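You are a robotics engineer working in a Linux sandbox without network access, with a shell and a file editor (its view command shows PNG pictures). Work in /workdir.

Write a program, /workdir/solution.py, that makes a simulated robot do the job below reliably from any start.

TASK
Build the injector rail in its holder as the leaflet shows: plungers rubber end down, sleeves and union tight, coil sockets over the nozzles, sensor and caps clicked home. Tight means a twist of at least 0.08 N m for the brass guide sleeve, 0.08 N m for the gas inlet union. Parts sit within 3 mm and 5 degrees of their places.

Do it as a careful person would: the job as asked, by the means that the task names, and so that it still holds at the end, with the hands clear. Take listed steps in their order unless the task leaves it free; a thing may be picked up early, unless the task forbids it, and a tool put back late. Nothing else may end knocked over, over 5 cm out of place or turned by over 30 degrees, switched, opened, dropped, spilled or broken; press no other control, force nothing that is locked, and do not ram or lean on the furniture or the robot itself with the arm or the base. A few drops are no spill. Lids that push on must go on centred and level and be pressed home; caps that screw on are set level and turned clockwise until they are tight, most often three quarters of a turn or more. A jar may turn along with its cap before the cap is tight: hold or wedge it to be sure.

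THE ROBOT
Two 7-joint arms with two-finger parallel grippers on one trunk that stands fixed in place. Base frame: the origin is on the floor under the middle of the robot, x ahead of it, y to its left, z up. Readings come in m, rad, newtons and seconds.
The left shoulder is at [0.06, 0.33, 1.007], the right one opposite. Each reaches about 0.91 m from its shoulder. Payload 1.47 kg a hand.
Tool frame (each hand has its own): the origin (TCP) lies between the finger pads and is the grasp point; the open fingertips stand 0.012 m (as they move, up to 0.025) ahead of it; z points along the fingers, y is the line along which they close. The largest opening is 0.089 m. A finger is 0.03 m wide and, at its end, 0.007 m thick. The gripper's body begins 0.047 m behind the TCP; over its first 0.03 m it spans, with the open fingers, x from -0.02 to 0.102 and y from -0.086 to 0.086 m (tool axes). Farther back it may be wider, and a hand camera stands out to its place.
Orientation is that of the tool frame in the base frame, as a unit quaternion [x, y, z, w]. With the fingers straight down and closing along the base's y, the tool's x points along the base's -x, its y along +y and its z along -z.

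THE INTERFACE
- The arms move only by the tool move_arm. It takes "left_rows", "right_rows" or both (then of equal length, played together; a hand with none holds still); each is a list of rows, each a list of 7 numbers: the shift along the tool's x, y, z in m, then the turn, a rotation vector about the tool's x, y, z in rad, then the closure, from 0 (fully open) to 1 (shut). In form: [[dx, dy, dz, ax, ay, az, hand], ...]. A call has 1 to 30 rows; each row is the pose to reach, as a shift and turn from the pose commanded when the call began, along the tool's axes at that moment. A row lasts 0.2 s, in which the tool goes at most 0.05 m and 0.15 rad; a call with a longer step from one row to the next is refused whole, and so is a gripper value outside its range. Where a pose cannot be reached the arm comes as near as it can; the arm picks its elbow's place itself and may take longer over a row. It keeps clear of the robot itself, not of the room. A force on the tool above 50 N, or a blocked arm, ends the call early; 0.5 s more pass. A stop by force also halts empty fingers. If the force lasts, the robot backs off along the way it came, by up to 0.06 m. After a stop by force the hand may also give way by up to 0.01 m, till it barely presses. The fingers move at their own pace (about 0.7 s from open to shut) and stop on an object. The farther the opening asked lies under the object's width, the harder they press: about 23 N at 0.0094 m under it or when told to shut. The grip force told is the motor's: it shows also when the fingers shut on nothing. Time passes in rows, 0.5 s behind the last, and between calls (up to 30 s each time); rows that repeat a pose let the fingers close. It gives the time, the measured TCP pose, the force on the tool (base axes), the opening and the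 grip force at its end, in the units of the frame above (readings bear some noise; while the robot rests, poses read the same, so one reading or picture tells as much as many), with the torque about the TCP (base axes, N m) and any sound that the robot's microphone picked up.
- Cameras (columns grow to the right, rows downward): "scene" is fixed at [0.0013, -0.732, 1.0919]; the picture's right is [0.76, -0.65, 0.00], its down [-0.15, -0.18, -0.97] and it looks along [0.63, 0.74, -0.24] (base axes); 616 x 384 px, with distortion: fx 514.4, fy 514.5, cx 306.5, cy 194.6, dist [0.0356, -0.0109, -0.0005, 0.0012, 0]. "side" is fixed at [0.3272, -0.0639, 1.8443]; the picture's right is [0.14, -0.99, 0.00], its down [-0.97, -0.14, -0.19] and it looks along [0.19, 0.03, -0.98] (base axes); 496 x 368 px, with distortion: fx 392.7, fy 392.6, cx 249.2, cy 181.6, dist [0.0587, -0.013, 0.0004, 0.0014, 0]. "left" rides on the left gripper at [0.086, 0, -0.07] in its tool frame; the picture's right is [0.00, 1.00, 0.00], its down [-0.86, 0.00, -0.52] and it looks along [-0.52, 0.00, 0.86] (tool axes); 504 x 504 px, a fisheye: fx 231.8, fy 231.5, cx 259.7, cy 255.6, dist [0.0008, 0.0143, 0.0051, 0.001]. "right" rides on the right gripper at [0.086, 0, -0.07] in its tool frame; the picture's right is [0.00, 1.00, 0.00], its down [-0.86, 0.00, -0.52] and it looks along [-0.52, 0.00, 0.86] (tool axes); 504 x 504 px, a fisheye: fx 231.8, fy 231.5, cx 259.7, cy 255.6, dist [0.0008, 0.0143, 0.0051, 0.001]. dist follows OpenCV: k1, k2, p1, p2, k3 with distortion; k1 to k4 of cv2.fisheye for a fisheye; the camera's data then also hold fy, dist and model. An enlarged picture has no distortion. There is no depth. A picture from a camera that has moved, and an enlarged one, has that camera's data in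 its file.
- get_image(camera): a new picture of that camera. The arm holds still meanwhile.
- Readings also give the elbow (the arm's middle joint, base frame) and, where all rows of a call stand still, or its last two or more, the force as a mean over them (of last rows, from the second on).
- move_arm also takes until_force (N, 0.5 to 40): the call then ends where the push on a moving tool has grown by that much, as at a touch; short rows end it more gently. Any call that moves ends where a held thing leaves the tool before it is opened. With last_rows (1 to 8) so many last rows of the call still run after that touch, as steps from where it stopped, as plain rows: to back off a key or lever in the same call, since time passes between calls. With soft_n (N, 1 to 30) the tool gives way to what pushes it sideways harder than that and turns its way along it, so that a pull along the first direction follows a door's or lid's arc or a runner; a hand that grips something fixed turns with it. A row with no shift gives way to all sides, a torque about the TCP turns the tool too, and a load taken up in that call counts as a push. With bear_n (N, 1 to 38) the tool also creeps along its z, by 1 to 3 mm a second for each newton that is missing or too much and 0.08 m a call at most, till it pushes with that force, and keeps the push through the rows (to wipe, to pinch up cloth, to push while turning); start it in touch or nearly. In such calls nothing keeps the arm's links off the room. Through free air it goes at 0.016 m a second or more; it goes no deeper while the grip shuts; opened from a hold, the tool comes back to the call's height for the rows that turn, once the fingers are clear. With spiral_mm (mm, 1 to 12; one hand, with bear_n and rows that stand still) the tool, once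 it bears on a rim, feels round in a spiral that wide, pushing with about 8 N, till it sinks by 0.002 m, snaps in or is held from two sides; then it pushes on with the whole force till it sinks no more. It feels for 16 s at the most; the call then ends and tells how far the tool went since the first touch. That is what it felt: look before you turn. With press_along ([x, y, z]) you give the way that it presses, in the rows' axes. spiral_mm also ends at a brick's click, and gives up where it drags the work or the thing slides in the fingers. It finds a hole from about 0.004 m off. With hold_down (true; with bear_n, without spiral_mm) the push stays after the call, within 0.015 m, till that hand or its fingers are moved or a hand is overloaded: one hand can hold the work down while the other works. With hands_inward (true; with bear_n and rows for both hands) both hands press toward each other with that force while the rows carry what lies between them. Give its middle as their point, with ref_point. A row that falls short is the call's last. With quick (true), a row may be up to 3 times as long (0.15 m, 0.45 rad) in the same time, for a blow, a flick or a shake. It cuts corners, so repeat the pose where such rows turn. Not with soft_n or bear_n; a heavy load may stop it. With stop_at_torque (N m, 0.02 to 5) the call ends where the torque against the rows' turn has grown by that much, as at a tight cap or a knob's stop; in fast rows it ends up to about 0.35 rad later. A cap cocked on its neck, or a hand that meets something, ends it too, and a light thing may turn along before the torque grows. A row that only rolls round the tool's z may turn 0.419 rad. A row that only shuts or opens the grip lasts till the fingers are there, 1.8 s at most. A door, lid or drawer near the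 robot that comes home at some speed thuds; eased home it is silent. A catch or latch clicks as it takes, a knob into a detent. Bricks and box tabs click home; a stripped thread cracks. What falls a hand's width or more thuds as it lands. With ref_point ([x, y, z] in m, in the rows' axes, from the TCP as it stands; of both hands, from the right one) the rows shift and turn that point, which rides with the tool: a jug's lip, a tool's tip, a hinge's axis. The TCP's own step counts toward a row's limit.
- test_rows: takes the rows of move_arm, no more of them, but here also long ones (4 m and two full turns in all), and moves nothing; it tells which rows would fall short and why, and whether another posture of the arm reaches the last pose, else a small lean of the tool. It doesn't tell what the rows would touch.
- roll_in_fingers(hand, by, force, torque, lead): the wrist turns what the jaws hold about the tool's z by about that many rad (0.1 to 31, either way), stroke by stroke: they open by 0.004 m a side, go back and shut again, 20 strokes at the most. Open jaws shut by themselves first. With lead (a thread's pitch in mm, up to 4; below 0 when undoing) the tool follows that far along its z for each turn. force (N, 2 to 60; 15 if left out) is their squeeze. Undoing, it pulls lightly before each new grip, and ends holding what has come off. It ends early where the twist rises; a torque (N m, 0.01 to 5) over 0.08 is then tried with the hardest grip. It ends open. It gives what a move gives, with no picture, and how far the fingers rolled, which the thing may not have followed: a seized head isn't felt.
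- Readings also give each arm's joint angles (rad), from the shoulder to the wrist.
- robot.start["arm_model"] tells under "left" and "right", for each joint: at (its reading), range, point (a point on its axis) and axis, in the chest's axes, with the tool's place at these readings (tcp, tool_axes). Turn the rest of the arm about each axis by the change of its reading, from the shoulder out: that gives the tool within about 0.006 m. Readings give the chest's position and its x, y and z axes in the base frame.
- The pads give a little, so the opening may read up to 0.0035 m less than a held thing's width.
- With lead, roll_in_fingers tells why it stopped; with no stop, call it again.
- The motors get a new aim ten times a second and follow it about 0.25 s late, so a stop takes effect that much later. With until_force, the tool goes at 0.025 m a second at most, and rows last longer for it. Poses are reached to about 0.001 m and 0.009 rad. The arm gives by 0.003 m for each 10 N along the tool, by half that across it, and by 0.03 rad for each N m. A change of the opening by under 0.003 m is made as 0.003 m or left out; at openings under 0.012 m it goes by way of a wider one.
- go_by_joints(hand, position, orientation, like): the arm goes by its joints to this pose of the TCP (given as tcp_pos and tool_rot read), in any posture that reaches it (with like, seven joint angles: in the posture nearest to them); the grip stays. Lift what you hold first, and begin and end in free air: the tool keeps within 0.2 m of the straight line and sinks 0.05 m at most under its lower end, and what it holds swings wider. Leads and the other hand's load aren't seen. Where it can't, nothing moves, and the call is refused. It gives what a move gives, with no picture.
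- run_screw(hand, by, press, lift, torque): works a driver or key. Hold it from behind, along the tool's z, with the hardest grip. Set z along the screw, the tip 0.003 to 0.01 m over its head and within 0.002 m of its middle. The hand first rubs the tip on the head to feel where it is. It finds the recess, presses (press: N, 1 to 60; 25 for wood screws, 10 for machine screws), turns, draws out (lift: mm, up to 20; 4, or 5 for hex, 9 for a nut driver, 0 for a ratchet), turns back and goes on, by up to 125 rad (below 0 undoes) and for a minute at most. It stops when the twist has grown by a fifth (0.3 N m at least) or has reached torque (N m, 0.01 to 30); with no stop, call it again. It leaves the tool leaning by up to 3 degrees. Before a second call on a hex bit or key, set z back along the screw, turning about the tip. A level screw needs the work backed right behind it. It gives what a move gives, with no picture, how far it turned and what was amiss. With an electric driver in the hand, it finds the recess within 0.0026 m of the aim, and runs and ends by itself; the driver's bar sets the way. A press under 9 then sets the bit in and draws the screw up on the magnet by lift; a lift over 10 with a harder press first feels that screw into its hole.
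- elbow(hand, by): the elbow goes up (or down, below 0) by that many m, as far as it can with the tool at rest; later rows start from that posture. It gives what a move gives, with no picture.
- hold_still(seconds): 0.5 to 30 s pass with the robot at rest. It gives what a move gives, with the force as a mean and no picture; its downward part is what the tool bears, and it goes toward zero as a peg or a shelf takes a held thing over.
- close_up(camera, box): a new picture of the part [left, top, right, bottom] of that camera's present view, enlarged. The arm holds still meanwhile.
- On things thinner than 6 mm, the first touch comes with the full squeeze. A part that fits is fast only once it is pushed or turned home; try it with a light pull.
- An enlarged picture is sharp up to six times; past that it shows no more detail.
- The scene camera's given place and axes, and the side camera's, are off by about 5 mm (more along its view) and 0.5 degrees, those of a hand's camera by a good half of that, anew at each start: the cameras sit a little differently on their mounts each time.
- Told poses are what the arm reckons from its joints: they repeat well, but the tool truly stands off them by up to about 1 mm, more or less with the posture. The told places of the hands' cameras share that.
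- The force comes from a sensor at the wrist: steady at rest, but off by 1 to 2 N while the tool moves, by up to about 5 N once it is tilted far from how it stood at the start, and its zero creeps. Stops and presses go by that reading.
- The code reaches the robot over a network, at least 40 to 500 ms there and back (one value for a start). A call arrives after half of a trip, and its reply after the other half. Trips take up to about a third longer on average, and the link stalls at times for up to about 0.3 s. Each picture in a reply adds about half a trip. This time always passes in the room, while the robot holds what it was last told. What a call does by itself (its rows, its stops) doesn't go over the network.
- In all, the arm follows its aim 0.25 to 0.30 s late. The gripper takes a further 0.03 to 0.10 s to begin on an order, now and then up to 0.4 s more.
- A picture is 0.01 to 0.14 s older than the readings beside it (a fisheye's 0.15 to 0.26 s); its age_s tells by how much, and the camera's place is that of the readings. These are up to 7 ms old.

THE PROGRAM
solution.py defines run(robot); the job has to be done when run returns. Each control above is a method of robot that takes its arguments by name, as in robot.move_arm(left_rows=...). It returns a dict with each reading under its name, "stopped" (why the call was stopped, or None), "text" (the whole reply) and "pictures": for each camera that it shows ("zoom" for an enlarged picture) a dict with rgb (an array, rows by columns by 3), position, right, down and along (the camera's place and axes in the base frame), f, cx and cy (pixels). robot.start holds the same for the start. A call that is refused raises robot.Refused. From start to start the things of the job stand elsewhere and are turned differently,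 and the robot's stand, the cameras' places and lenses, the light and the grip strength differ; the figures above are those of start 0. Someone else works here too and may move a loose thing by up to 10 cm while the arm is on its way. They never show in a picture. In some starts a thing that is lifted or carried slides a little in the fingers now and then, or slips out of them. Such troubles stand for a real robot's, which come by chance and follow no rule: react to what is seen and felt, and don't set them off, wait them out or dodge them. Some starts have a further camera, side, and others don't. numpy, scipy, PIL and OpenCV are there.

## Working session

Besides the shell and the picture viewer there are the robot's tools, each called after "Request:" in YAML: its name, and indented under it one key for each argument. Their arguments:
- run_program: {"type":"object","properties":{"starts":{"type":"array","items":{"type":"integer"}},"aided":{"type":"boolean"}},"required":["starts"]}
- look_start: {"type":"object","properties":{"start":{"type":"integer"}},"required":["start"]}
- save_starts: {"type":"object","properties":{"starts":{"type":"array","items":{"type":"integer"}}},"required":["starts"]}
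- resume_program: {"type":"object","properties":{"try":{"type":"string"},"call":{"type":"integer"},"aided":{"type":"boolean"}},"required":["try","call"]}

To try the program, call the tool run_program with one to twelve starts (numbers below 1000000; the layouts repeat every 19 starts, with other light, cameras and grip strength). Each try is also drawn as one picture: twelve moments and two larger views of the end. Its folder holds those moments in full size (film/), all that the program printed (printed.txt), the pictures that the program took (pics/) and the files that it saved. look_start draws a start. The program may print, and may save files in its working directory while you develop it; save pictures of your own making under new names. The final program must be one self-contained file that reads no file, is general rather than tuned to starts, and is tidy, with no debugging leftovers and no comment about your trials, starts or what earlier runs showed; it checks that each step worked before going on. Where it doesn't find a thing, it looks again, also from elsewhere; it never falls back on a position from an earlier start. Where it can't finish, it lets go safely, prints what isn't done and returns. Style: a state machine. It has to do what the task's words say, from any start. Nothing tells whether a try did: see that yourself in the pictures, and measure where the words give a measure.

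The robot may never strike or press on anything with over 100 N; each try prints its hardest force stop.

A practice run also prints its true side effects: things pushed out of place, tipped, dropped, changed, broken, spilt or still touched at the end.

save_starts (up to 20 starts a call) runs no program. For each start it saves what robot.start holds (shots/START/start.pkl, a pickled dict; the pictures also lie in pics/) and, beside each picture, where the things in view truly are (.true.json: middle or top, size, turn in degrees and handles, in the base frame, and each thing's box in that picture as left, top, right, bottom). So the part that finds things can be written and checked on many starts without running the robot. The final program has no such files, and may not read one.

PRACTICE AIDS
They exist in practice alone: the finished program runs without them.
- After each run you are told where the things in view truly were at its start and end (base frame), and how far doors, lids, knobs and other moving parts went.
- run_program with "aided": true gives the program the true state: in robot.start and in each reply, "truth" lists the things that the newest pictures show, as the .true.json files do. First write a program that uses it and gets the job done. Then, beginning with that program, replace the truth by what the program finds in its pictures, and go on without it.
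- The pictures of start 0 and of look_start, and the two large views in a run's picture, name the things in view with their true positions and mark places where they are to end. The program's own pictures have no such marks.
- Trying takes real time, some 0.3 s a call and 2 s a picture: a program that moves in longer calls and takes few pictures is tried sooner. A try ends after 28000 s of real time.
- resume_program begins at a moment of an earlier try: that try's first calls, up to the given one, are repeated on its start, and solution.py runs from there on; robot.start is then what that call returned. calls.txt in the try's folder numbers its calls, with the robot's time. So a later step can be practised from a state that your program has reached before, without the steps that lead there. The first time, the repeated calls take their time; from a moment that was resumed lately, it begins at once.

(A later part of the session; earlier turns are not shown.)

```bash
cd /workdir && cat src/g_*.py src/h_*.py
```

```text
# ---------------------------------------------------------------- planning how to move a part

LEANS = np.radians([0, 10, -10, 20, -20, 25, -25, 30, -30, 35, -35, 40, -40, 45, 50, 55, 60, 65, 70])
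STANCES = [*((lean, 0.0) for lean in LEANS), *grid(np.radians([0, 5, -5, 10, -10]), np.array([-7, 7, -11, 11]) * MM)]
PAD_HALF_WIDTH, BITE = 15 * MM, 6 * MM
HAND_MARGIN, STANDOFF, HOVER = 1.8 * MM, 35 * MM, 16 * MM
UPRIGHT = np.radians(10)


@dataclass
class Grip:
    """A way to hold a part: which of its jaws, with the tool at this yaw, leaning with the camera up (or down),
    and with the pads so far off the middle of the jaws."""
    hand: Arm
    jaws: int
    yaw: float
    lean: float = 0.0
    offset: float = 0.0
    opening: float = 0.0
    cost: float = 0.0

    def width(self, thing):
        return thing.kind.jaws[self.jaws][1]

    def tool(self, thing):
        """Puts the pads' lowest corner under the middle of the jaws, and turns the yaw to suit the thing."""
        closing, width, middle = thing.kind.jaws[self.jaws]
        yaw = min(grip_yaws(thing, closing, self.yaw), key=lambda yaw: -np.cos(yaw - self.yaw), default=self.yaw)
        contact = thing.pose.to_world(middle)
        drop = np.clip(contact[2] - max(thing.bottom, 0) - 2.4 * MM, 2 * MM, BITE)
        slope, side = np.tan(abs(self.lean)) + 1e-6, 1 if self.lean >= 0 else -1
        aside = (min(drop / slope, 2 * PAD_HALF_WIDTH) - drop * slope) / 2
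        axes = tool_axes(yaw) @ turn(EY * self.lean)
        corner = (-side * PAD_HALF_WIDTH, 0, finger_tip(width) - MM)
        return Pose(contact - UP * drop + level(yaw) * (side * aside + self.offset) - axes @ corner, axes)


@dataclass
class Transfer:
    """Takes a thing with a grip and brings it to a goal: its seat, or a spot on the bench on the way there."""
    thing: Thing
    grip: Grip
    goal: Pose
    tool_at_goal: Pose
    seat: Seat = None


def grip_yaws(thing, closing, first=0.0):
    """The yaws of the tool at which the fingers close level along a direction of the thing."""
    if closing is None and abs(thing.pose.axis[2]) > 0.8:
        return first + np.arange(24) * np.pi / 12
    if closing is None:
        return heading(thing.pose.axis) + np.array([0, np.pi])
    direction = thing.pose.R @ closing
    return heading(direction) + np.array([-0.5, 0.5]) * np.pi if abs(direction[2]) < 0.25 else np.array([])


def quarter_turns_left(thing):
    return int(np.ceil((thing.tilt - UPRIGHT) / np.radians(115)))


def strain_under(hand, tools, lift):
    """The strain of a hand at these tool poses and a little over them."""
    places, axes = np.array([tool.p for tool in tools]), np.array([tool.R for tool in tools])
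    return (hand.strain(places, axes) + hand.strain(places + UP * lift, axes)) / 2


class Planner:
    """Finds the first transfer of the shortest chain of them that gets a part to its seat."""

    def __init__(self, scene, hands):
        self.scene, self.hands = scene, hands
        self.banned = []
        self.moving = self.spots = self.room = None

    def next_transfer(self, seats):
        """A transfer toward filling one of these seats, which are all for the same kind; None if there is none."""
        loose = self.scene.loose()
        parts = sorted((thing for thing in loose if thing.kind is seats[0].kind),
                       key=lambda part: min(np.linalg.norm(part.middle - hand.pose.p) for hand in self.hands))
        for seat in seats:
            for thing in self.scene.blockers(seat.kind.shape, seat.pose, 3 * MM):
                if thing in loose and thing.kind is not RAIL and not (thing in parts and len(seats) == 1):
                    if transfer := self.chain(thing, [seat], 0) if seat.holds(thing) else self.put_aside(thing, seat):
                        return transfer
        for relays in range(4):
            for part in parts:
                if transfer := self.chain(part, seats, relays):
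                    return transfer
        for part in parts:
            for thing in self.scene.blockers(part.shape, part.pose, 50 * MM, [part]):
                if thing in loose and (transfer := self.put_aside(thing, seats[0])):
                    return transfer
        return None

    def begin(self, thing):
        self.moving = thing
        self.spots, self.room = self.scene.free_spots([thing])

    def chain(self, part, seats, relays):
        self.begin(part)
        return self.first_link(part, seats, relays)

    def put_aside(self, thing, seat):
        self.begin(thing)
        return next(self.relays(thing, seat, raising=False), None)

    def first_link(self, thing, seats, relays):
        """The first transfer of a chain that has so many relays, or None."""
        if relays == 0:
            return self.to_seat(thing, seats)
        turns = quarter_turns_left(thing)
        nearest = min(seats, key=lambda seat: np.linalg.norm(seat.pose.p - thing.middle))
        for raising in [True] * (0 < turns <= relays) + [False] * (turns < relays):
            for transfer in self.relays(thing, nearest, raising):
                if self.first_link(Thing(thing.kind, transfer.goal).settled(), seats, relays - 1):
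                    return transfer
        return None

    def is_banned(self, hand, tool):
        return any(hand is other and np.linalg.norm(tool.p - pose.p) < 0.02
                   and np.linalg.norm(turn_vector(tool.R.T @ pose.R)) < 0.3 for other, pose in self.banned)

    def opening_for(self, grip, thing, tool):
        """How wide the fingers can be round a thing, coming from above; None if there is no room."""
        width = grip.width(thing)
        local = (tool.inverse() @ thing.pose).to_world(thing.shape.cloud)
        if self.is_banned(grip.hand, tool) or hand_shape(width + 3 * MM).distance(local).min() < 0.7 * MM:
            return None
        for play in (14 * MM, 8 * MM, 4.5 * MM):
            if all(self.scene.hand_fits(grip.hand, tool.shifted(UP * lift), opening, HAND_MARGIN, [self.moving])
                   for lift, opening in ((0, width + play), (0, width), (15 * MM, width + play))):
                return width + play
        return None

    def grips(self, thing, penalty):
        """The grips that the hands reach and have room for, the easiest first; penalty adds to their cost."""
        options = []
        for hand in self.hands:
            grips = [Grip(hand, jaws, yaw, *stance) for jaws, (closing, _, _) in enumerate(thing.kind.jaws)
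                     for yaw in grip_yaws(thing, closing) for stance in STANCES]
            grips = [grip for grip in grips if penalty(grip) < np.inf]
            if grips and np.linalg.norm(thing.middle - hand.shoulder) < 0.93:
                tools, here = [grip.tool(thing) for grip in grips], hand.pose
                for grip, tool, strain in zip(grips, tools, strain_under(hand, tools, STANDOFF)):
                    awkward = ((thing.kind.jaws[grip.jaws][0] is UP) + 0.1 * grip.jaws + 0.6 * abs(grip.lean)
                               + 0.15 * abs(grip.offset) / MM)
                    detour = np.linalg.norm(tool.p - here.p) + 0.05 * np.linalg.norm(turn_vector(tool.R.T @ here.R))
                    grip.cost = strain + awkward + detour + penalty(grip)
                    options.append((grip, tool))
        tight = []
        for grip, tool in sorted((pair for pair in options if pair[0].cost < np.inf), key=lambda pair: pair[0].cost):
            grip.opening = self.opening_for(grip, thing, tool)
            if grip.opening and grip.opening < grip.width(thing) + 7 * MM:
                tight.append((grip, tool))
            elif grip.opening:
                yield grip, tool
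        yield from tight

    def seatings(self, hand, thing, seats, hold):
        """The ways in which a hand reaches the seats with a thing held so, as (cost, seat, tool); the easiest first."""
        spins = np.arange(24) * np.pi / 12 if thing.kind.turned else [0]
        ways = [(seat, seat.pose @ Pose(R=turn(UP * spin)) @ hold.inverse()) for seat in seats for spin in spins]
        strains = strain_under(hand, [tool for _, tool in ways], seats[0].depth + HOVER)
        start = thing.pose @ hold.inverse()
        return sorted(((strain + 2 * np.linalg.norm(tool.p - hand.shoulder) + 0.1 * np.linalg.norm(turn_vector(tool.R.T @ start.R)),
                        seat, tool) for (seat, tool), strain in zip(ways, strains) if strain < np.inf), key=lambda way: way[0])

    def to_seat(self, thing, seats):
        """A transfer straight to a seat, with the fingers pointing down."""
        if thing.tilt > UPRIGHT:
            return None
        easiest = {}
        for hand in self.hands:
            yaws = grip_yaws(thing, thing.kind.jaws[0][0])[:1 if thing.kind.turned else 2]
            holds = [Grip(hand, 0, yaw).tool(thing).inverse() @ thing.pose for yaw in yaws]
            easiest[hand] = min((way[0] for hold in holds for way in self.seatings(hand, thing, seats, hold)), default=np.inf)
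        for grip, tool in self.grips(thing, lambda grip: np.inf if grip.lean or grip.offset or grip.jaws else easiest[grip.hand]):
            hold = tool.inverse() @ thing.pose
            for _, seat, there in self.seatings(grip.hand, thing, seats, hold) if easiest[grip.hand] < np.inf else ():
                if (not self.is_banned(grip.hand, there)
                        and self.scene.hand_fits(grip.hand, there, grip.width(thing) + 7 * MM, MM, [self.moving])):
                    return Transfer(thing, grip, there @ hold, there, seat)
            if thing.kind.turned:
                easiest[grip.hand] = np.inf
        return None

    def raised(self, thing, tool):
        """The turns about the closing direction that bring a held thing a quarter turn nearer to upright.
        The rail is too long for that; it is tilted sideways until it will tip over by itself."""
        if thing.kind is RAIL:
            return [turn(0.6 * turn_vector(shortest_turn(thing.pose.axis, UP)))]
        if abs(tool.R[:, 1] @ thing.pose.axis) > 0.2:
            return []
        if quarter_turns_left(thing) > 1:
            return [turn(tool.R[:, 1] * side * np.pi / 2) for side in (1, -1)]
        return [shortest_turn(thing.pose.axis, UP)]

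    def put_downs(self, thing, grip, tool, swing, near):
        """For each yaw, a transfer to the best free spot, with the thing swung; the easiest first."""
        thing_there = Thing(thing.kind, thing.pose.turned(swing, thing.middle))
        shift = -thing_there.middle * (1, 1, 0) - UP * thing_there.bottom
        pose, tool = thing_there.pose.shifted(shift), tool.turned(swing, thing.middle).shifted(shift)
        lowest = tool.to_world(hand_shape(grip.width(thing)).corners)[:, 2].min()
        fall = max(0.0, 1.2 * MM - lowest)
        if fall > {CAP: 10 * MM, COIL: 4 * MM}.get(thing.kind, 0.3 * MM) or -tool.axis[2] < np.cos(LEANS[-1] + 0.03):
            return
        roomy = self.room > min(thing.shape.radius + 25 * MM, 0.06)
        spots = self.spots[roomy] + UP * fall
        detour = (2 * np.linalg.norm(spots - near, axis=1) + 0.7 * np.linalg.norm(spots - thing.middle, axis=1)
                  - 8 * np.minimum(self.room[roomy] - thing.shape.radius, 0.06))
        options = []
        for yaw in np.arange(-6, 6) * np.pi / 6:
            spin = turn(UP * yaw)
            costs = detour + 0.08 * abs(yaw) + grip.hand.strain(spots + spin @ tool.p, spin @ tool.R)
            order = np.argsort(costs)[:np.isfinite(costs).sum()]
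            if len(order):
                options.append((costs[order[0]], [Pose(spots[i], spin) for i in order[:40:4]]))
        for _, places in sorted(options, key=lambda option: option[0]):
            for place in places:
                there = place @ tool
                if (not self.is_banned(grip.hand, there) and self.scene.has_room(thing.shape, place @ pose, self.moving)
                        and self.scene.hand_fits(grip.hand, there, grip.width(thing) + 14 * MM, 8 * MM, [self.moving])):
                    yield Transfer(thing, grip, place @ pose, there)
                    break

    def relays(self, thing, seat, raising):
        """Transfers to spots on the bench before a seat, which raise the thing or keep its tilt."""
        def penalty(grip):
            if not raising:
                return 0.0
            lean = abs(grip.lean)
            return np.inf if lean < least_lean or grip.offset else 1.2 * abs(lean - best_lean) - 0.6 * lean

        least_lean, best_lean = np.radians({RAIL: (0, 0), CAP: (62, 70)}.get(thing.kind, (22, 45)))
        near = np.array([min(seat.pose.p[0] - 0.13, 0.47), 0.7 * seat.pose.p[1], 0])
        served = set()
        for grip, tool in self.grips(thing, penalty):
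            for swing in () if grip.hand in served else self.raised(thing, tool) if raising else [np.eye(3)]:
                for transfer in islice(self.put_downs(thing, grip, tool, swing, near), 3 if thing.kind.turned else 12):
                    served.add(grip.hand)
                    yield transfer
            if len(served) == len(self.hands):
                return


# ---------------------------------------------------------------- what a hand can do

CLEARANCES, DETOURS, TRAVEL_MARGIN = (0.065, 0.09, 0.115, 0.16), (0, 0.06, 0.15, 0.25), 12 * MM
SEEN, WELL_SEEN = 0.45, 0.72
IN_THE_FINGERS = np.array([1 * MM, 0.4 * MM, 1.5 * MM, 0.008, 0.04, 0.01])
BOLTED = np.array([2 * MM, 2 * MM, 1 * MM, 0.001, 0.001, 0.004])
PARK = (0.3, 0.52, 0.32, 1.3, 0, 0)
# Where the left hand goes to see its half of the bench: x, y, z, yaw and the lean about x and y. The right mirrors it.
SURVEY = (
    (0.40, 0.12, 0.28, 0.5, 0, 0), (0.55, 0.06, 0.28, 0.1, 0, 0), (0.62, 0.12, 0.28, 0.3, 0, -0.15),
    (0.68, 0.32, 0.28, 0.4, 0, -0.15), (0.64, 0.44, 0.28, 0.9, 0, 0), (0.45, 0.42, 0.28, 0.8, 0, 0),
    (0.46, 0.42, 0.24, 1.9, 0.35, 0), (0.42, 0.40, 0.28, 3.0, 0, 0), (0.55, 0.42, 0.28, 4.4, 0, 0),
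    (0.50, 0.22, 0.24, 4.6, -0.35, 0), (0.42, 0.14, 0.28, 3.4, 0, 0), (0.45, 0.25, 0.24, 2.0, 0, 0.3),
    (0.52, 0.28, 0.28, 0.8, 0, 0))


class NoWay(Setback):
    """A hand cannot get to a goal."""


class Lost(Setback):
    """A part is not where it was."""

    def __init__(self, thing, how):
        super().__init__(f"a {thing.kind.name} {how}")
        self.thing = thing


class Hand(Arm):
    """An arm at work in the scene, with its camera and the load that it holds."""

    def __init__(self, robot, hand, readings, scene):
        super().__init__(robot, hand, readings)
        self.scene, self.eye = scene, Eye(self, robot.start["pictures"][hand])
        self.load = self.hold = self.load_width = None
        self.sounds = ""

    def call(self, control, **arguments):
        reply = super().call(control, **arguments)
        self.sounds += reply.get("heard") or ""
        if self.load:
            self.load.pose = self.pose @ self.hold
            if self.width < 0.6 * self.load_width:
                dropped, self.load = self.load, None
                raise Lost(dropped, "slipped out of the fingers")
        return reply

    # ------------------------------------------------------------ moving through free air

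    def go(self, *goals, step=0.045):
        reply = self.follow(self.route(goals), step)
        if not reply["stopped"] and not self.is_at(goals[-1]) and np.linalg.norm(self.pose.p - goals[-1].p) < 0.02:
            reply = self.follow(self.route(goals[-1:]), step)
        if reply["stopped"] or not self.is_at(goals[-1]):
            raise Setback(f"the {self.hand} hand did not get to its goal: {reply['stopped'] or 'out of reach'}")

    def lowest(self, tool):
        """The height of the lowest point of the hand and its load at a tool pose."""
        corners = hand_shape(self.width).corners
        if self.load:
            corners = np.vstack([corners, self.hold.to_world(self.load.shape.corners)])
        return tool.to_world(corners)[:, 2].min()

    def raised(self, tool, clearance):
        """The pose over a tool pose that is so far clear of the bench, drawn in as far as the arm needs it."""
        tool = tool.shifted(UP * max(0.0, clearance - self.lowest(tool)))
        while self.posture(tool.p, tool.R)[0] < 0.005:
            tool = tool.shifted(unit((self.shoulder - tool.p) * (1, 1, 0)) * 3 * MM)
        return tool

    def clears(self, tool, margin=TRAVEL_MARGIN):
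        return (self.scene.hand_fits(self, tool, self.width, margin, [self.load])
                and (not self.load or self.scene.fits(self.load.shape, tool @ self.hold, margin, [self.load])))

    def drawn_in(self, tool, distance, clearance):
        """A pose nearer to the robot, where the leaflet is out of the way; the nearer, the less it leans."""
        yaw, lean = yaw_and_lean(tool.R)
        place = tool.p - EX * np.clip(tool.p[0] - 0.4, 0, distance)
        return self.raised(Pose(place, tool_axes(yaw, lean * (1 - distance / DETOURS[-1]))), clearance)

    def way_to(self, goal):
        """The corners of a way up, across and down to a goal that is clear and that the joints allow, or None."""
        for detour in DETOURS:
            for clearance in CLEARANCES:
                up, over = (self.raised(pose, clearance) for pose in (self.pose, goal))
                corners = [up, *(self.drawn_in(end, detour, clearance) for end in (up, over) if detour), over, goal]
                across = [up, *between(up, self.route(corners[:-1])[1:], 0.025)]
                if all(self.lowest(pose) > 0.8 * CLEARANCES[0] and self.clears(pose) for pose in across):
                    if self.can_follow(self.route(corners)):
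                        return corners
                    break
        return None

    def hub(self, tool):
        """The pose high over the bench's near side that leads to a tool pose, with the fingers down."""
        foot = self.shoulder * (1, 1, 0)
        outward = unit(np.array([max(tool.p[0], 0.5), tool.p[1], 0]) - foot)
        return Pose(foot + 0.42 * outward + 0.25 * UP, tool_axes(yaw_and_lean(tool.R)[0]))

    def swing_to(self, station):
        """Gets well clear of the bench, then goes by the joints to a station as high, which untwists the arm."""
        if self.lowest(self.pose) < CLEARANCES[-1]:
            hub = self.hub(self.pose)
            if corners := self.way_to(hub):
                self.go(*corners)
            else:
                self.feel(self.raised(self.pose, CLEARANCES[-1]), Pose(hub.p, self.pose.R), force=8, step=5 * MM)
        if self.lowest(self.pose) < CLEARANCES[-2]:
            raise NoWay(f"the {self.hand} hand cannot get clear of the bench")
        self.go_by_joints(station)

    def travel(self, goal):
        """Goes to a goal; where there is no way from here, from a fresh posture."""
        here = self.pose
        if np.linalg.norm((goal.p - here.p)[:2]) < 8 * MM and np.linalg.norm(turn_vector(here.R.T @ goal.R)) < 0.2:
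            return self.go(goal)
        corners = self.way_to(goal)
        if not corners:
            self.swing_to(self.hub(goal))
            corners = self.way_to(goal)
        if not corners:
            raise NoWay(f"the {self.hand} hand finds no free way")
        return self.go(*corners)

    def station(self, x, y, z, yaw, lean_x, lean_y):
        return Pose((x, y * self.side, z), tool_axes(yaw * self.side, (lean_x * self.side, lean_y, 0)))

    def park(self):
        """Goes to the side of the bench and untwists the arm."""
        station = self.station(*PARK)
        if not self.is_at(station) and (corners := self.way_to(station)):
            self.go(*corners)
        if self.twist > 0.3 or not self.is_at(station):
            self.swing_to(station)

    def rise(self, height):
        """Goes straight up, as far as the arm reaches."""
        self.follow([self.pose.shifted(UP * max(height, 0))], 0.015)

    # ------------------------------------------------------------ touching

    def feel(self, *goals, force, step=4 * MM):
        """Moves gently through the goals and tells whether a touch has ended the move."""
        return bool(self.follow(goals, step, until_force=force)["stopped"])

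    def spiral(self, force):
        """Feels round for the hole on whose rim the load bears, and pushes the load in."""
        self.call("move_arm", **self.rows([self.pose] * 3), bear_n=force, spiral_mm=3.5)

    def grasp(self, thing, grip):
        self.set_opening(0.0)
        if abs(self.width - grip.width(thing)) > 2.5 * MM:
            self.set_opening(grip.opening)
            raise Lost(thing, "is not between the fingers")
        hold = self.pose.inverse() @ thing.pose
        self.hold = hold.shifted(-EY * hold.to_world(thing.kind.jaws[grip.jaws][2])[1])
        self.load, self.load_width = thing, self.width

    def release(self, play):
        self.load = None
        self.set_opening(self.load_width + play)
        if abs(self.pose.R[2, 1]) > 0.5:
            self.follow([self.pose @ Pose(-UP * STANDOFF)], 5 * MM)

    # ------------------------------------------------------------ looking

    def survey(self, shift):
        views = []
        for station in SURVEY:
            self.go(self.station(*station).shifted(shift))
            views.append(self.eye.wide_view())
        return views

    def views_round(self, spot, radius):
        """Pictures of the bench round a spot, from three sides or as near to them as the hand gets."""
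        inward, views = unit((self.shoulder - spot) * (1, 1, 0)), []
        for swing in (-1.3, 0, 1.3):
            tools = [Pose(spot * (1, 1, 0) + UP * 0.2 + inward * back, tool_axes(heading(inward) + swing))
                     for back in (*np.arange(0, 0.4, 0.02), -0.05, -0.1, -0.15)]
            for tool in islice((tool for tool in tools if self.strain(tool.p, tool.R) < 1 and self.clears(tool)), 1):
                with suppress(NoWay):
                    self.travel(tool)
                    views.append(self.eye.close_view(spot, radius))
        return views

    def look_at(self, thing, border=10 * MM):
        return self.eye.close_view(thing.middle, thing.shape.radius + border)

    def measure(self, thing, views, spread=ON_A_FLOOR, starts=None, axes=np.eye(3), reach=5 * MM):
        """Updates a thing's pose from the best of the starts, if the views show it; tells whether they do."""
        covers, best, best_share = [other for other in self.scene.things if other is not thing], None, 0.0
        for start in starts or [thing.pose]:
            fitted, share = fit_edges(Thing(thing.kind, start), views, spread, axes, reach, covers)
            if share > best_share + 0.02:
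                best, best_share = fitted, share
            if best_share > WELL_SEEN:
                break
        if best_share > SEEN:
            thing.pose = best.pose
        return best_share > SEEN

    def turn_round(self, thing, views):
        """Corrects a thing that was taken the wrong way round, and tells whether it was."""
        before, thing.pose = thing.pose, right_way_round(thing, views, self.scene.things)
        return thing.pose is not before

    def measure_load(self, views):
        """Finds how the load sits in the fingers now; it may have slid or swung between the pads."""
        tool, load = self.pose, self.load
        pads = tool.to_world(UP * (finger_tip(self.width) - 8 * MM))
        starts = [load.pose.turned(turn(tool.R[:, 1] * swing), pads).shifted(tool.axis * slide * MM)
                  for swing in (0, 0.2, -0.2) for slide in (0, 6, -6, 12)]
        if not self.measure(load, views, IN_THE_FINGERS, starts, tool.R, 4 * MM):
            raise Setback(f"the {load.kind.name} cannot be made out in the fingers")
        self.hold = tool.inverse() @ load.pose

    def measure_work(self, views):
        """Updates where the holder and all that is built in it stand, as this hand sees them."""
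        work = [*self.scene.built(), *self.scene.all(HOLDER)]
        riders = [part for part in work[1:-1] if views_of(part.pose.to_world(part.shape.corners), views, 1)]
        covers = [thing for thing in self.scene.things if thing not in (work[0], *riders)]
        fitted, share = fit_edges(work[0], views, BOLTED, reach=5 * MM, covers=covers, riders=riders)
        motion = fitted.pose @ work[0].pose.inverse()
        for thing in work if share > SEEN else ():
            thing.pose = motion @ thing.pose
        return share > SEEN
```

```bash
cd /workdir && cat src/i_*.py src/z_*.py dev/trace.py dev/chaos.py dev/harness.py dev/lib.py dev/t6.py
```

```text
# ---------------------------------------------------------------- the job

TIGHTENING_TWIST, THREAD_PITCH = 0.13, 1.5
MOST_SETBACKS = 30


class State(Enum):
    SURVEY = auto()
    PLAN = auto()
    SEARCH = auto()
    APPROACH = auto()
    GRASP = auto()
    PUT_DOWN = auto()
    ALIGN = auto()
    INSERT = auto()
    FASTEN = auto()
    VERIFY = auto()
    RECOVER = auto()
    INSPECT = auto()
    FINISH = auto()
    DONE = auto()


class Job:
    """The state machine. Each state is a method of the same name, which gives the next state."""

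    def __init__(self, robot):
        self.robot, self.scene, readings = robot, Scene(), dict(robot.start)
        self.hands = [Hand(robot, hand, readings, self.scene) for hand in HANDS]
        self.planner = Planner(self.scene, self.hands)
        self.state, self.hand = State.SURVEY, self.hands[0]
        self.transfer = self.last_seen = None
        self.fastened, self.setbacks, self.inspections = False, 0, 0

    def advance(self):
        try:
            self.state = getattr(self, self.state.name.lower())()
        except (Setback, self.robot.Refused) as trouble:
            print(f"{self.state.name.lower()}: {trouble}")
            self.setbacks += 1
            if isinstance(trouble, Lost):
                self.scene.things.remove(trouble.thing)
                self.last_seen = trouble.thing.middle
            elif self.state in (State.APPROACH, State.GRASP):
                self.planner.banned.append((self.hand, self.transfer.grip.tool(self.transfer.thing)))
            elif self.state in (State.PUT_DOWN, State.ALIGN):
                self.planner.banned.append((self.hand, self.transfer.tool_at_goal))
            self.state = State.RECOVER if self.setbacks < MOST_SETBACKS else State.FINISH

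    def use(self, hand):
        """Clears the bench for one hand, and has that hand start out in an easy posture."""
        if hand is not self.hand or hand.twist > 0.8:
            self.hand.park()
            self.hand = hand

    # ------------------------------------------------------------ finding out what to do

    def survey(self):
        """Calibrates the cameras and finds all things on the bench."""
        scene, views = self.scene, []
        scene.things.clear()
        for hand in self.hands:
            hand.park()
        for self.hand in self.hands:
            own = self.hand.survey(-0.015 * min(self.setbacks, 4) * EX)
            self.hand.park()
            self.hand.eye.calibrate(own)
            views += own
        scene.outline_bench(views)
        scene.find_leaflet(views)
        scene.explain(views)
        scene.search(views, (HOLDER, BLOCK, RAIL))
        scene.outline_clutter(views)
        scene.search(views, SMALL_PARTS)
        if not scene.all(HOLDER) or not scene.all(LEAFLET):
            scene.bench = None
            raise Setback("the holder or the leaflet is not to be seen")
        self.last_seen = scene.all(HOLDER)[0].middle
        return State.SEARCH

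    def search(self):
        """Looks for missing parts, first where one was last seen and then ever farther from there."""
        spots = grid((0.42, 0.6, 0.78), np.arange(-0.45, 0.46, 0.18), [0.0])
        for spot in [self.last_seen * (1, 1, 0), *sorted(spots, key=lambda spot: np.linalg.norm(spot - self.last_seen))]:
            if not self.scene.missing():
                break
            self.use(min(self.hands, key=lambda hand: np.linalg.norm(spot - hand.shoulder) - 0.1 * (hand is self.hand)))
            self.hand.closure = 0.0
            views = self.hand.views_round(spot, max(kind.shape.radius for kind in self.scene.missing()) + 0.12)
            self.scene.forget_moved(views)
            self.scene.explain(views)
            self.scene.search_seats(views)
            self.scene.search(views, self.scene.missing())
        return State.PLAN

    def plan(self):
        """Chooses the next transfer for the first step of the leaflet that is not done."""
        seats = [seat for seat in self.scene.seats if not seat.part]
        if not seats:
            return State.INSPECT
        self.transfer = self.planner.next_transfer([seat for seat in seats if seat.kind is seats[0].kind])
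        if self.transfer:
            return State.APPROACH
        if self.planner.banned:
            self.planner.banned.clear()
            return State.PLAN
        print(f"There is no way to bring a {seats[0].kind.name} to its seat.")
        return State.FINISH

    # ------------------------------------------------------------ taking a part and putting it down

    def approach(self):
        """Goes over the part and measures it and its neighbours afresh."""
        part, grip = self.transfer.thing, self.transfer.grip
        self.use(hand := grip.hand)
        planned = grip.tool(part)
        hand.closure = closure_for(grip.opening)
        hand.travel(planned.shifted(UP * STANDOFF))
        neighbours = list(self.scene.blockers(hand_shape(grip.opening), planned, 8 * MM, [part]))
        views = [hand.look_at(part, 35 * MM if neighbours else 10 * MM)]
        if not hand.measure(part, views):
            raise Lost(part, "is not where it was")
        if hand.turn_round(part, views):
            return State.PLAN
        if any(thing.kind is HOLDER or thing in self.scene.built() for thing in neighbours):
            hand.measure_work(views)
        for thing in neighbours:
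            if thing.kind is BLOCK or thing in self.scene.loose():
                hand.measure(thing, views)
        self.planner.begin(part)
        grip.opening = self.planner.opening_for(grip, part, grip.tool(part))
        if grip.opening:
            return State.GRASP
        self.planner.banned.append((hand, planned))
        return State.PLAN

    def grasp(self):
        """Lowers the fingers round the part, shuts them and lifts it, unless it is in its seat already."""
        hand, part, grip, seat = self.hand, self.transfer.thing, self.transfer.grip, self.transfer.seat
        tool = grip.tool(part)
        hand.closure, hand.sounds = closure_for(grip.opening), ""
        hand.feel(tool.shifted(UP * 0.8 * STANDOFF), tool, force=6, step=5 * MM)
        if not hand.is_at(tool):
            raise Setback(f"something is in the way of the fingers at a {part.kind.name}")
        if not hand.measure(part, [hand.look_at(part)]):
            raise Lost(part, "has moved")
        hand.grasp(part, grip)
        if seat and seat.holds(part):
            return State.INSERT
        hand.rise(STANDOFF)
        return State.ALIGN if seat else State.PUT_DOWN

    def put_down(self):
        """Sets the load on its spot on the bench, lets go and makes sure that it stays as it was set."""
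        hand, part, goal = self.hand, self.hand.load, self.transfer.goal
        hand.travel(self.transfer.tool_at_goal.shifted(UP * 0.025))
        hand.measure_load([hand.look_at(part)])
        tool = hand.pose.turned(shortest_turn(part.pose.R @ goal.R[2], UP), part.middle)
        tool = tool.shifted(-UP * hand.lowest(tool))
        hand.feel(tool.shifted(UP * 8 * MM), tool.shifted(-UP * 3 * MM), force=4, step=3 * MM)
        if hand.lowest(hand.pose) > 2 * MM:
            hand.feel(tool.shifted(-UP * 3 * MM), force=6, step=3 * MM)
        if hand.lowest(hand.pose) > 3 * MM:
            raise Setback(f"something is in the way under a {part.kind.name}")
        hand.release(14 * MM)
        part.pose = part.settled().pose
        hand.rise(STANDOFF)
        views = [hand.look_at(part)]
        if not hand.measure(part, views):
            raise Lost(part, "did not stay as it was set down")
        hand.turn_round(part, views)
        return State.PLAN

    # ------------------------------------------------------------ fitting a part

    def tool_over_seat(self, height):
        return self.transfer.seat.pose_for(self.hand.load, height) @ self.hand.hold.inverse()

    def views_of_seat(self):
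        """Pictures of the part together with what it goes into."""
        hand, part, seat = self.hand, self.transfer.thing, self.transfer.seat
        mouth = seat.pose.p + UP * min(seat.depth, 16 * MM)
        views = [hand.eye.close_view((mouth + 2 * part.middle) / 3, part.shape.radius + 18 * MM)]
        if seat.kind is RAIL:
            views.append(hand.eye.close_view(part.middle + hand.pose.R[:, 0] * 0.1, 0.045))
        return views

    def measure_holder(self):
        """The rail would hide its holder, so the hand measures that from beside it."""
        hand, holder = self.hand, self.scene.all(HOLDER)[0]
        hand.travel(hand.raised(self.transfer.tool_at_goal.shifted(-0.08 * EX), CLEARANCES[0]))
        views = [hand.eye.close_view(holder.middle + hand.pose.R[:, 0] * along, 0.07) for along in (0.11, 0.02, -0.08)]
        if not hand.measure_work(views):
            raise Setback("the holder cannot be made out")

    def align(self):
        """Brings the load over its seat, correcting by the camera on the way down."""
        hand, seat = self.hand, self.transfer.seat
        if seat.kind is RAIL:
            self.measure_holder()
        hand.travel(self.transfer.tool_at_goal.shifted(UP * (seat.depth + HOVER)))
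        for look in range(4):
            views = self.views_of_seat()
            hand.measure_load(views)
            if seat.kind is not RAIL and not hand.measure_work(views):
                raise Setback(f"the seat of the {seat.name} cannot be made out")
            aside, _, angle = seat.misses(hand.load)
            if look and aside < 1.5 * MM and angle < np.radians(1.5):
                return State.INSERT
            tool = self.tool_over_seat(seat.depth + 5 * MM)
            hand.go(Pose((*tool.p[:2], max(tool.p[2], hand.pose.p[2])), tool.R), tool)
        raise Setback(f"the {seat.name} does not come to rest over its seat")

    def insert(self):
        """Lowers the load into its seat; where it catches on a rim, feels round for the way in."""
        hand, part, seat = self.hand, self.hand.load, self.transfer.seat
        start = self.tool_over_seat(min(seat.misses(part)[1], seat.depth + 2 * MM))
        touched = hand.feel(start, self.tool_over_seat(seat.slack - 4 * MM), force=5)
        tolerance = min(3 * MM, (seat.depth - seat.slack) / 4.5)
        for _ in range(5):
            hand.measure_load([hand.look_at(part)])
            left = seat.misses(part)[1] - seat.slack
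            if left < tolerance:
                return State.FASTEN
            if touched:
                hand.spiral(8)
                touched, tolerance = False, max(tolerance, 2 * MM)
            else:
                hand.rise(2 * MM)
                touched = hand.feel(hand.pose.shifted(-UP * (left + 6 * MM)), force=5)
        raise Setback(f"the {seat.name} does not go in")

    def fasten(self):
        """Screws or clicks the part home, and lets go of it."""
        hand, part, seat = self.hand, self.hand.load, self.transfer.seat
        self.fastened = {"screw": self.screw_tight, "click": self.click_home, None: lambda: True}[seat.fastening]()
        hand.release(7 * MM)
        part.pose = seat.pose_for(part)
        hand.rise(part.top + 12 * MM - hand.lowest(hand.pose))
        return State.VERIFY

    def screw_tight(self):
        self.hand.load = None
        for twist in (TIGHTENING_TWIST, TIGHTENING_TWIST, 0.1):
            reply = self.hand.call("roll_in_fingers", hand=self.hand.hand, by=25.0, torque=twist, lead=THREAD_PITCH)
            if reply["stopped"]:
                return "rose" in reply["stopped"]
        return False

    def click_home(self):
        """Presses ever harder until the click is heard: first with the part held, then on its top."""
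        hand, part = self.hand, self.hand.load

        def press(*forces):
            for force in forces:
                if "snap" not in hand.sounds:
                    hand.feel(hand.pose.shifted(-UP * 0.02), force=force, step=2 * MM)
            return "snap" in hand.sounds

        if press(15, 22):
            return True
        hand.release(7 * MM)
        part.pose = self.transfer.seat.pose_for(part, self.transfer.seat.slack)
        hand.rise(part.top + 8 * MM - hand.lowest(hand.pose))
        hand.set_opening(0.0)
        hand.go(Pose((*part.middle[:2], part.top + finger_tip(0.0) + 4 * MM), hand.pose.R))
        clicked = press(15, 24, 33)
        hand.rise(8 * MM)
        return clicked

    def is_home(self, seat, part, views):
        """Measures a part in its seat and tells whether it sits as it should."""
        spins = (0, 0.35, 0.7) if seat.fastening == "screw" else (0,)
        starts = [seat.pose_for(part, height) @ Pose(R=turn(UP * spin)) for height in (0, 5 * MM) for spin in spins]
        if not self.hand.measure(part, views, IN_A_SEAT, starts, reach=4 * MM):
            seat.part = None
            raise Lost(part, "is not in its seat")
        self.hand.turn_round(part, views)
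        aside, height, angle = seat.misses(part)
        return aside < 2 * MM and abs(height) < 2 * MM and angle < np.radians(2 if seat.kind is RAIL else 3.5)

    def verify(self):
        part, seat = self.transfer.thing, self.transfer.seat
        views = self.views_of_seat()
        if seat.kind is not RAIL:
            self.hand.measure_work(views)
        if not self.is_home(seat, part, views) or not self.fastened:
            raise Setback(f"the {seat.name} is not home")
        seat.take(part)
        return State.PLAN

    def inspect(self):
        """Looks over the finished rail; a part that does not sit as it should is fitted anew."""
        self.inspections += 1
        rail = self.scene.all(RAIL)[0]
        self.hand.closure = 0.0
        views = self.hand.views_round(rail.middle, rail.shape.radius)
        self.hand.measure_work(views)
        for seat in self.scene.seats:
            if seat.kind in (COIL, CAP, SENSOR, UNION) and not self.is_home(seat, seat.part, views):
                print(f"inspect: the {seat.name} has shifted")
                seat.part = None
        return State.PLAN if len(self.scene.built()) < len(self.scene.seats) and self.inspections < 3 else State.FINISH

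    # ------------------------------------------------------------ when things go wrong, and at the end

    def recover(self):
        """Backs off; a part that is still held goes back onto the bench for a fresh grip."""
        hand = self.hand
        hand.rise(3 * MM)
        hand.feel(hand.pose.shifted(UP * max(0.0, 0.1 - hand.lowest(hand.pose))), force=8, step=5 * MM)
        if self.scene.bench is None:
            return State.SURVEY
        if not hand.load:
            return State.SEARCH
        self.planner.begin(hand.load)
        put_downs = self.planner.put_downs(hand.load, self.transfer.grip, hand.pose, hand.load.settling, hand.load.middle)
        self.transfer = next(put_downs, None)
        return State.PUT_DOWN if self.transfer else State.FINISH

    def finish(self):
        """Lets go safely, takes the hands clear and says what is not done."""
        hand = self.hand
        with suppress(Setback, self.robot.Refused):
            if hand.load:
                hand.feel(hand.pose.shifted(-UP * (hand.lowest(hand.pose) + 2 * MM)), force=4)
                hand.release(14 * MM)
                hand.rise(2 * STANDOFF)
        with suppress(Setback, self.robot.Refused):
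            hand.park()
        undone = [seat.name for seat in self.scene.seats if not seat.part]
        print("Not done: " + ", ".join(undone) if undone else "The injector rail is built.")
        return State.DONE


def run(robot):
    job = Job(robot)
    while job.state is not State.DONE:
        job.advance()
LOG=open('trace.txt','a'); NSHOT=[0]; JOB=[None]; LAST=[]
def log(*a): print(*a,file=LOG,flush=True)
def show(p): return '%s %s'%(p.p/MM,np.degrees(turn_vector(p.R)))
_fit=fit_edges
def fit_edges(thing,views,*a,**k):
    r=_fit(thing,views,*a,**k); LAST.append(r); return r
def shot(views,things,name):
    for v in views[:3]:
        cv2.imwrite('%04d_%s_%s.jpg'%(JOB[0].robot.n,name,NSHOT[0]),cv2.cvtColor(draw(v,things),cv2.COLOR_RGB2BGR),[1,85]); NSHOT[0]+=1
_measure=Hand.measure
def measure(s,thing,views,*a,**k):
    LAST.clear(); old=Thing(thing.kind,thing.pose); r=_measure(s,thing,views,*a,**k); best=max(LAST,key=lambda x:x[1])
    log('    measure',thing.kind.name,'load' if thing is s.load else '','share %.2f'%best[1],'n',len(LAST),'first %.2f'%LAST[0][1],'d',(thing.middle-old.middle)@s.pose.R/MM,np.degrees(turn_vector(thing.pose.R@old.pose.R.T))@s.pose.R)
    shot(views,[best[0]],JOB[0].state.name.lower()+'_'+thing.kind.name); return r
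Hand.measure=measure
_work=Hand.measure_work
def measure_work(s,views):
    LAST.clear(); H=s.scene.all(HOLDER)[0]; old=H.pose; r=_work(s,views); log('    work share %.2f'%LAST[0][1],show(old.inverse()@H.pose))
    if not r: shot(views,s.scene.built() or [H],'workfail')
    return r
Hand.measure_work=measure_work
_call=Hand.call
def call(s,control,**a):
    try: return _call(s,control,**a)
    finally:
        r=s.readings; j=JOB[0]; t=said(r).split('] ',1)[-1] if 'joints allow' in said(r) else said(r)
        t=re.sub(r'stopped in row \d+ \(\w+ hand\): the force on the tool changed.*tool got','TOUCH',re.sub(r'\w+ joints allow.*?\]','',t))
        seat=j.transfer.seat if j.transfer else None
        if len(t.strip())>16 or 'TOUCH' in t or 'heard' in t or j.state in(State.INSERT,State.FASTEN):
            log('    ',j.robot.n,control,{k:v for k,v in a.items() if not k.endswith('rows') and k!='hand'},t[:260],'w%.1f'%(s.width/MM),s.reading('wrist_force'),show(seat.pose_for(s.load).inverse()@s.load.pose) if seat and s.load else '')
Hand.call=call
_search=Scene.search
def search(s,views,kinds):
    n=len(s.things); _search(s,views,kinds)
    if JOB[0] and JOB[0].state is State.SEARCH: log('    found',[(t.kind.name,t.middle,round(np.degrees(t.tilt))) for t in s.things[n:]]); shot(views,s.things[n:],'search')
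Scene.search=search
_forget=Scene.forget_moved
def forget(s,views):
    old=list(s.things); _forget(s,views)
    if len(old)>len(s.things): log('    forgot',[(t.kind.name,t.middle) for t in old if t not in s.things])
Scene.forget_moved=forget
_can=Arm.can_follow
def can(s,c):
    r=s.robot.test_rows(**s.rows(c))['text']
    if 'every row' not in r: log('    test_rows',len(c),r[:150],s.reading('joint angles'))
    return 'every row' in r
Arm.can_follow=can
import re,builtins
def print(*a,**k):
    builtins.print(*a,**k)
    if 'file' not in k: builtins.print('!!',*a,file=LOG,flush=True)
def run(robot):
    t0=time.time()
    if 'arm_model' in robot.start and robot.start['time']==0 or not RESUME: job=Job(Counting(robot))
    else:
        job=undump(RESUME,Counting(robot,int(RESUME.split('ck')[-1][:-4]))); job.hands[0].readings.update(robot.start)
    JOB[0]=job
    if 'HACK' in globals(): HACK(job)
    while job.state is not State.DONE:
        if job.state in(State.PLAN,State.SEARCH,State.ALIGN,State.INSERT,State.RECOVER): dump(job,'ck%d.pkl'%job.robot.n)
        tr=job.transfer
        log(job.state.name,'call',job.robot.n,'t %.0f real %.0f'%(job.hand.readings['time'],time.time()-t0),*([tr.thing.kind.name,tr.thing.middle,'tilt %.0f'%np.degrees(tr.thing.tilt),tr.grip.hand.hand,'jaws',tr.grip.jaws,'lean %.0f'%np.degrees(tr.grip.lean),'open %.1f'%(tr.grip.opening/MM),'->',tr.seat.name if tr.seat else tr.goal.p] if job.state is State.APPROACH else []))
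        job.advance()
        if job.setbacks>DEV_MOST or STOP(job): print('dev stop'); break
    print('real %.0f s, cpu %.0f s'%(time.time()-t0,time.process_time()))
MOST_SETBACKS=80
_follow=Hand.follow; RNG=[None]
def follow(s,corners,step,**o):
    j=JOB[0]
    if RNG[0] is None: RNG[0]=np.random.default_rng(int(abs(j.robot.start['left_tcp_pos'][0])*1e6)+j.robot.n+SEED)
    g=RNG[0]
    if s.load and not o and j.state in(State.GRASP,State.PUT_DOWN,State.ALIGN):
        poses=between(s.pose,corners,step); p=CHAOS.get(s.load.kind.name,0.1)
        if j.state is State.GRASP and g.random()<p:
            d=level(g.uniform(0,6.3)); poses+=[poses[-1].turned(turn(np.cross(UP,d)*0.05*k),poses[-1].p).shifted(d*0.012*k+UP*0.003*k) for k in(1,2,3)]
        elif len(poses)>7 and g.random()<p: poses=poses[:g.integers(5,len(poses)+1)]
        else: return _follow(s,corners,step,**o)
        while len(poses)>24: s.call('move_arm',**s.rows(poses[:20])); poses=poses[20:]
        dropped,s.load=s.load,None; rows=s.rows(poses)
        for r in rows[s.hand+'_rows'][-3:]: r[6]=closure_for(s.load_width+0.012)
        s.call('move_arm',**rows); dropped.pose=s.pose@s.hold; s.closure=closure_for(s.load_width+0.012)
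        log('    CHAOS at',dropped.middle)
        raise Lost(dropped,'was dropped on purpose')
    return _follow(s,corners,step,**o)
Hand.follow=follow
np.set_printoptions(precision=2,suppress=True,linewidth=170)
class Counting:
    def __init__(s,robot,n=0): s.robot=robot; s.n=n; s.start=robot.start; s.Refused=robot.Refused; s.log=open('calls.log','a')
    def __getattr__(s,name):
        a=getattr(s.robot,name)
        def f(**k):
            s.n+=1; r=a(**k)
            if name not in('close_up','get_image'): print(s.n,name,{q:(len(v) if q.endswith('rows') else v) for q,v in k.items()},'|',r['text'].replace('\n',' ; '),file=s.log,flush=True)
            return r
        return f
def said(r):
    t=[l for l in r['text'].split('\n') if not l.startswith(('left_','right_','chest','time'))]
    return ' '.join(t)
import sys,os,glob,pickle,time,json
os.environ['OMP_NUM_THREADS']='1'; os.environ['OPENBLAS_NUM_THREADS']='1'
for f in sorted(glob.glob('/workdir/src/[a-y]_*.py')): exec(compile(open(f).read(),f,'exec'))
sys.path.insert(0,'/workdir/dev'); from mont import mont
np.set_printoptions(precision=2,suppress=True,linewidth=170)
class FakeArm:
    def __init__(s,st,h): s.hand=h; s.bench=0.74; s.width=0.0888; s.st=st
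    def told_pose(s): return Pose(s.st[s.hand+'_tcp_pos'],Rotation.from_quat(s.st[s.hand+'_tool_rot']).as_matrix())
def load(n,recal=False):
    st=pickle.load(open(f'/workdir/shots/{n}/start.pkl','rb')); L=pickle.load(open(f'/workdir/data/s{n}/log.pkl','rb'))
    es={h:Eye(FakeArm(st,h),st['pictures'][h]) for h in HANDS}; V=[View(p,es[p['hand']]) for p in L]
    fn=f'/workdir/data/s{n}/cal2.pkl'
    if recal or not os.path.exists(fn):
        for h in HANDS: es[h].calibrate([v for v in V if v.eye is es[h]])
        pickle.dump({h:(e.correction.p,e.correction.R,e.arm.bench,e.bench_tint) for h,e in es.items()},open(fn,'wb'))
    for h,(p,R,b,t) in pickle.load(open(fn,'rb')).items(): es[h].correction=Pose(p,R); es[h].arm.bench=b; es[h].bench_tint=t
    for v in V: v.forget('pose','tool')
    return V
def truth(n):
    T={}
    for f in glob.glob(f'/workdir/shots/{n}/pics/*.true.json'):
        for t in json.load(open(f))['things']: T[(t['name'],*t['centre'])]=t
    return list(T.values())
exec(open('/workdir/dev/pk.py').read())
exec(open('/workdir/dev/replay.py').read())
exec(open('/workdir/dev/lib.py').read())
class R: pass
def scene(n):
    T,b=pickle.load(open(f'/workdir/data/s{n}/scene.pkl','rb')); S=Scene(); K={k.name:k for k in KINDS}
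    sol=lambda c:Solid(c[:len(c)//2]/MM,c[len(c)//2:]/MM)
    S.bench=Shape(bench=[sol(b)])
    for nm,p,Rm,c in T: S.things.append(Thing(K.get(nm) or Kind('clutter',0,Shape(spacing=5,steel=[sol(c)])),Pose(p,Rm)))
    st=pickle.load(open(f'/workdir/shots/{n}/start.pkl','rb')); r=R(); r.start=st
    return S,[Arm(r,h,st) for h in HANDS]
def setpose(a,p):
    a.readings[a.hand+'_tcp_pos']=p.p+UP*0.74; a.readings[a.hand+'_tool_rot']=Rotation.from_matrix(p.R).as_quat()
def go(n):
    S,arms=scene(n); P=Planner(S,arms); out=[]; t0=time.time()
    for step in STEPS:
        o=step.kind.name[:3]+':'
        for it in range(16):
            seats=[s for s in S.seats if s.kind is step.kind and not s.part]
            if not seats: break
            tr=P.next_transfer(seats)
            if not tr: o+=' FAIL'+str([p.middle for p in S.loose() if p.kind is step.kind]); break
            g=tr.grip; tr.thing.pose=tr.goal
            for a in arms: setpose(a,tr.tool_at_goal if a is g.hand else Pose((0.3,0.52*a.side,0.32),tool_axes(1.3*a.side)))
            o+=' '+('['+tr.thing.kind.name[:3]+']' if tr.thing.kind is not step.kind else '')+g.hand.hand[0]+('' if tr.seat else '(%d,%d,%d%s)'%(g.jaws,round(np.degrees(g.lean)),round(np.degrees(angle_between(tr.tool_at_goal.axis,-UP))),' o%d'%round(g.offset/MM) if g.offset else ''))+('!' if g.opening<g.width(tr.thing)+.007 else '')
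            if tr.seat: tr.seat.part=tr.thing; o+=';'
        out.append(o)
    print(n,'t%.0f'%(time.time()-t0),' '.join(out),flush=True)
if __name__=='__main__':
  for n in eval(sys.argv[1]): go(n)
```

```bash
cd /workdir && (python dev/t6.py "range(0,19,2)" > /tmp/a.txt 2>&1 & python dev/t6.py "range(1,19,2)" > /tmp/b.txt 2>&1; wait); cat /tmp/a.txt /tmp/b.txt | cut -c1-330
```

```text
0 t4 rai: l; plu: l; l; l; l; sle: r(3,-25,71) r; r(0,-35,61) l; l(0,-35,61) l; r(3,-25,71) l; sen: l(2,-25,65) l; uni: r(2,10,10) r(2,55,42) r; coi: r; l; l; r(0,0,0) l; cap: l; l; l; l(0,20,20) r;
2 t6 rai: l; plu: l; l; l; l; sle: r(0,-35,61) r; r(0,-35,61) r; r(3,-30,66) r; r(4,10,10) r(3,-25,70) l; sen: l(0,0,0) l(2,-35,55) l; uni: l(2,10,10) l(2,55,42) l; coi: l; l; l; l(1,10,10) l; cap: l; l; l; r;
4 t14 rai: [coi]r(0,0,0) r; plu: l; l(0,0,0) r; l(0,0,0) r; l(0,0,0) r; sle: r(0,-35,61) r; r(0,-35,61) r; r(0,0,0) l(0,-35,61) l; r(0,10,10) r(0,-40,55) r; sen: l(0,55,35) l; uni: r(1,10,10) r(2,55,42) r; coi: r; r; r; l; cap: l; l(0,20,20) r; r(0,20,20) r; l(0,0,0) r;
6 t4 rai: [plu]l(0,0,0) l; plu: l; l; l; l; sle: r(0,50,45) r; r(0,-35,61) r; r(0,-35,61) l; l(0,-35,61) l; sen: l(2,-40,50) l; uni: l(1,55,42) l; coi: l; l; l; l; cap: l; l; l; r;
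8 t16 rai: r; plu: r; l; l; l(0,0,0) r; sle: r(3,-35,61) r; r(0,0,0) r(0,50,45) r; r(0,0,0) r(0,-35,61) r; r(0,-10,10) l(0,-40,55) l; sen: l(0,-5,5 o-7) l(2,-40,50) l; uni: r(1,55,42) r; coi: r; r; r; r(0,25,25) r; cap: r; r; r; r(0,-35,35) r;
10 t4 rai: r; plu: l; l; l; r(0,50,40) r; sle: l(0,50,46) l; r(0,-35,60) r; r(0,-40,56) r; r(3,20,20) r(0,-35,61) r; sen: l(0,55,35) l; uni: r(2,0,0) l(2,55,42) r; coi: r; r; l; r; cap: l; l; r; r;
12 t2 rai: l; plu: l; l; l; l; sle: r(0,50,46) r; r(3,-25,71) r; r(0,-35,61) l; r(0,50,46) l; sen: l(2,-25,65) l; uni: r(1,55,42) r; coi: l; l; l(0,20,20) l; l(0,20,20) l; cap: l; r; r; l;
14 t7 rai: l; plu: l; l; l; l; sle: r(3,-30,66) r; r(3,-30,66) r; l(0,-35,61) l; l(0,10,10) l(0,-35,61) l; sen: l(0,0,0) r(2,-40,50) l; uni: r(2,-10,10) r(2,55,42) r; coi: l; l; l; r; cap: r; r; l; r;
16 t11 rai: r; plu: l; l(0,50,40) r; l(0,10,10) r; l(0,25,25) l(0,-35,55) r; sle: r(0,50,46) r; r(3,-30,66) r; r(0,50,46) r; r(0,-35,35) r(0,-40,55) r; sen: l(0,-25,25) l(0,55,35) l; uni: r(2,0,0) l(2,55,42) r; coi: r; r; l; r(1,20,20) r; cap: l; r; r; l(0,0,0) r;
18 t15 rai: l; plu: l; l; l; l; sle: r(0,50,46) r; r(0,-35,61) r; l(0,25,25) l(0,-40,55) l; l(0,10,10) l(0,50,45) l; sen: l(0,0,0) l(2,-25,65) l; uni: r(1,55,42) r; coi: r; r; l; r; cap: r; r; l; l;
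1 t15 rai: l; plu: l; l; l; l(0,0,0) r; sle: r(3,-25,70) r; r(0,10,10) r(0,50,45) r; r(0,0,0) r(3,-30,65) r; r(0,0,0) r(0,50,46) r; sen: l(0,0,0) r(2,-40,50) r; uni: r(2,0,0) l(2,55,42) r; coi: r; l; r; l(0,-20,20) r; cap: r; l; r(0,35,35) r; r(0,10,10) r;
3 t10 rai: l; plu: l; l; l(0,10,10) l; l(0,10,10) l; sle: l(0,50,46) l; r(0,30,30) r(0,-40,55) r; r(4,20,20) l(0,-40,55) l; r(4,25,25) l(0,50,46) l; sen: l(0,0,0) l(2,-35,55) l; uni: r(2,0,0) r(2,55,42) r; coi: r; l; l; r(0,35,35) l; cap: l; l; r; r(0,0,0) l;
5 t10 rai: l; plu: l; l; l; l(3,55,55)! l; sle: l(0,-35,60) l; r(0,-35,60) r; r(0,-35,61) l; l(0,10,10) l(0,-40,55) l; sen: l(2,-35,55) l; uni: r(1,55,42) r; coi: l; l; r; r(0,0,0) l; cap: l; l; l; r(0,-20,20) r;
7 t5 rai: l; plu: l; l; l; l(0,10,10) l; sle: r(0,50,46) r; r(3,-25,71) r; l(0,50,46) l; r(0,0,0) r(0,50,46) r; sen: l(2,-40,50) l; uni: r(1,55,42) r; coi: r; l; l; l(0,20,20) l; cap: r; r; l; l;
9 t5 rai: l; plu: l; l; l; l(0,50,40) l; sle: l(0,-35,61) l; r(0,-35,61) r; r(0,-35,60) r; r(0,-40,56) l; sen: l(3,5,5 o-11) l(2,-25,65) l; uni: l(2,55,42) l; coi: r; l; r; l; cap: l; l; r; l;
11 t7 rai: l; plu: l; l; l; l; sle: r(0,50,46) l; r(0,-35,61) l; r(0,50,46) l; r(0,0,0) l(0,-35,61) l; sen: [cap]l(0,50,50) l(3,25,25) l(2,-40,50) l; uni: r(3,60,60) l(2,55,42) l; coi: l; l; l(0,20,20) l; r(1,10,10) l; cap: l; l; r(0,0,0) l; r(0,0,0) l;
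13 t8 rai: r; plu: l; l; l; l; sle: r(3,-25,71) r; r(0,50,46) r; l(0,-35,60) l; r(0,-10,10) l(0,-40,55) l; sen: l; uni: r(3,-5,5 o-11) r(2,55,42) r; coi: r; l; l; l(1,35,35) l; cap: r; r; l; l(0,10,10) l;
15 t9 rai: r; plu: l; l; l; l; sle: l(0,50,46) l; r(0,50,45) r; r(0,-10,10) l(0,-35,61) l; r(0,10,10) r(0,50,45) r; sen: l(0,0,0) l(2,-35,55) l; uni: r(2,55,42) r; coi: r; l; r; l; cap: l; l; r; l;
17 t13 rai: r; plu: l; l; l; l; sle: l(0,-35,60) l; r(0,-35,61) r; r(1,0,0) r(3,-25,70) r; r(0,0,0) r(3,-25,70) r; sen: l(2,-25,65) l; uni: l(1,55,42) l; coi: l; l; l; l; cap: l; l; r; l;
```

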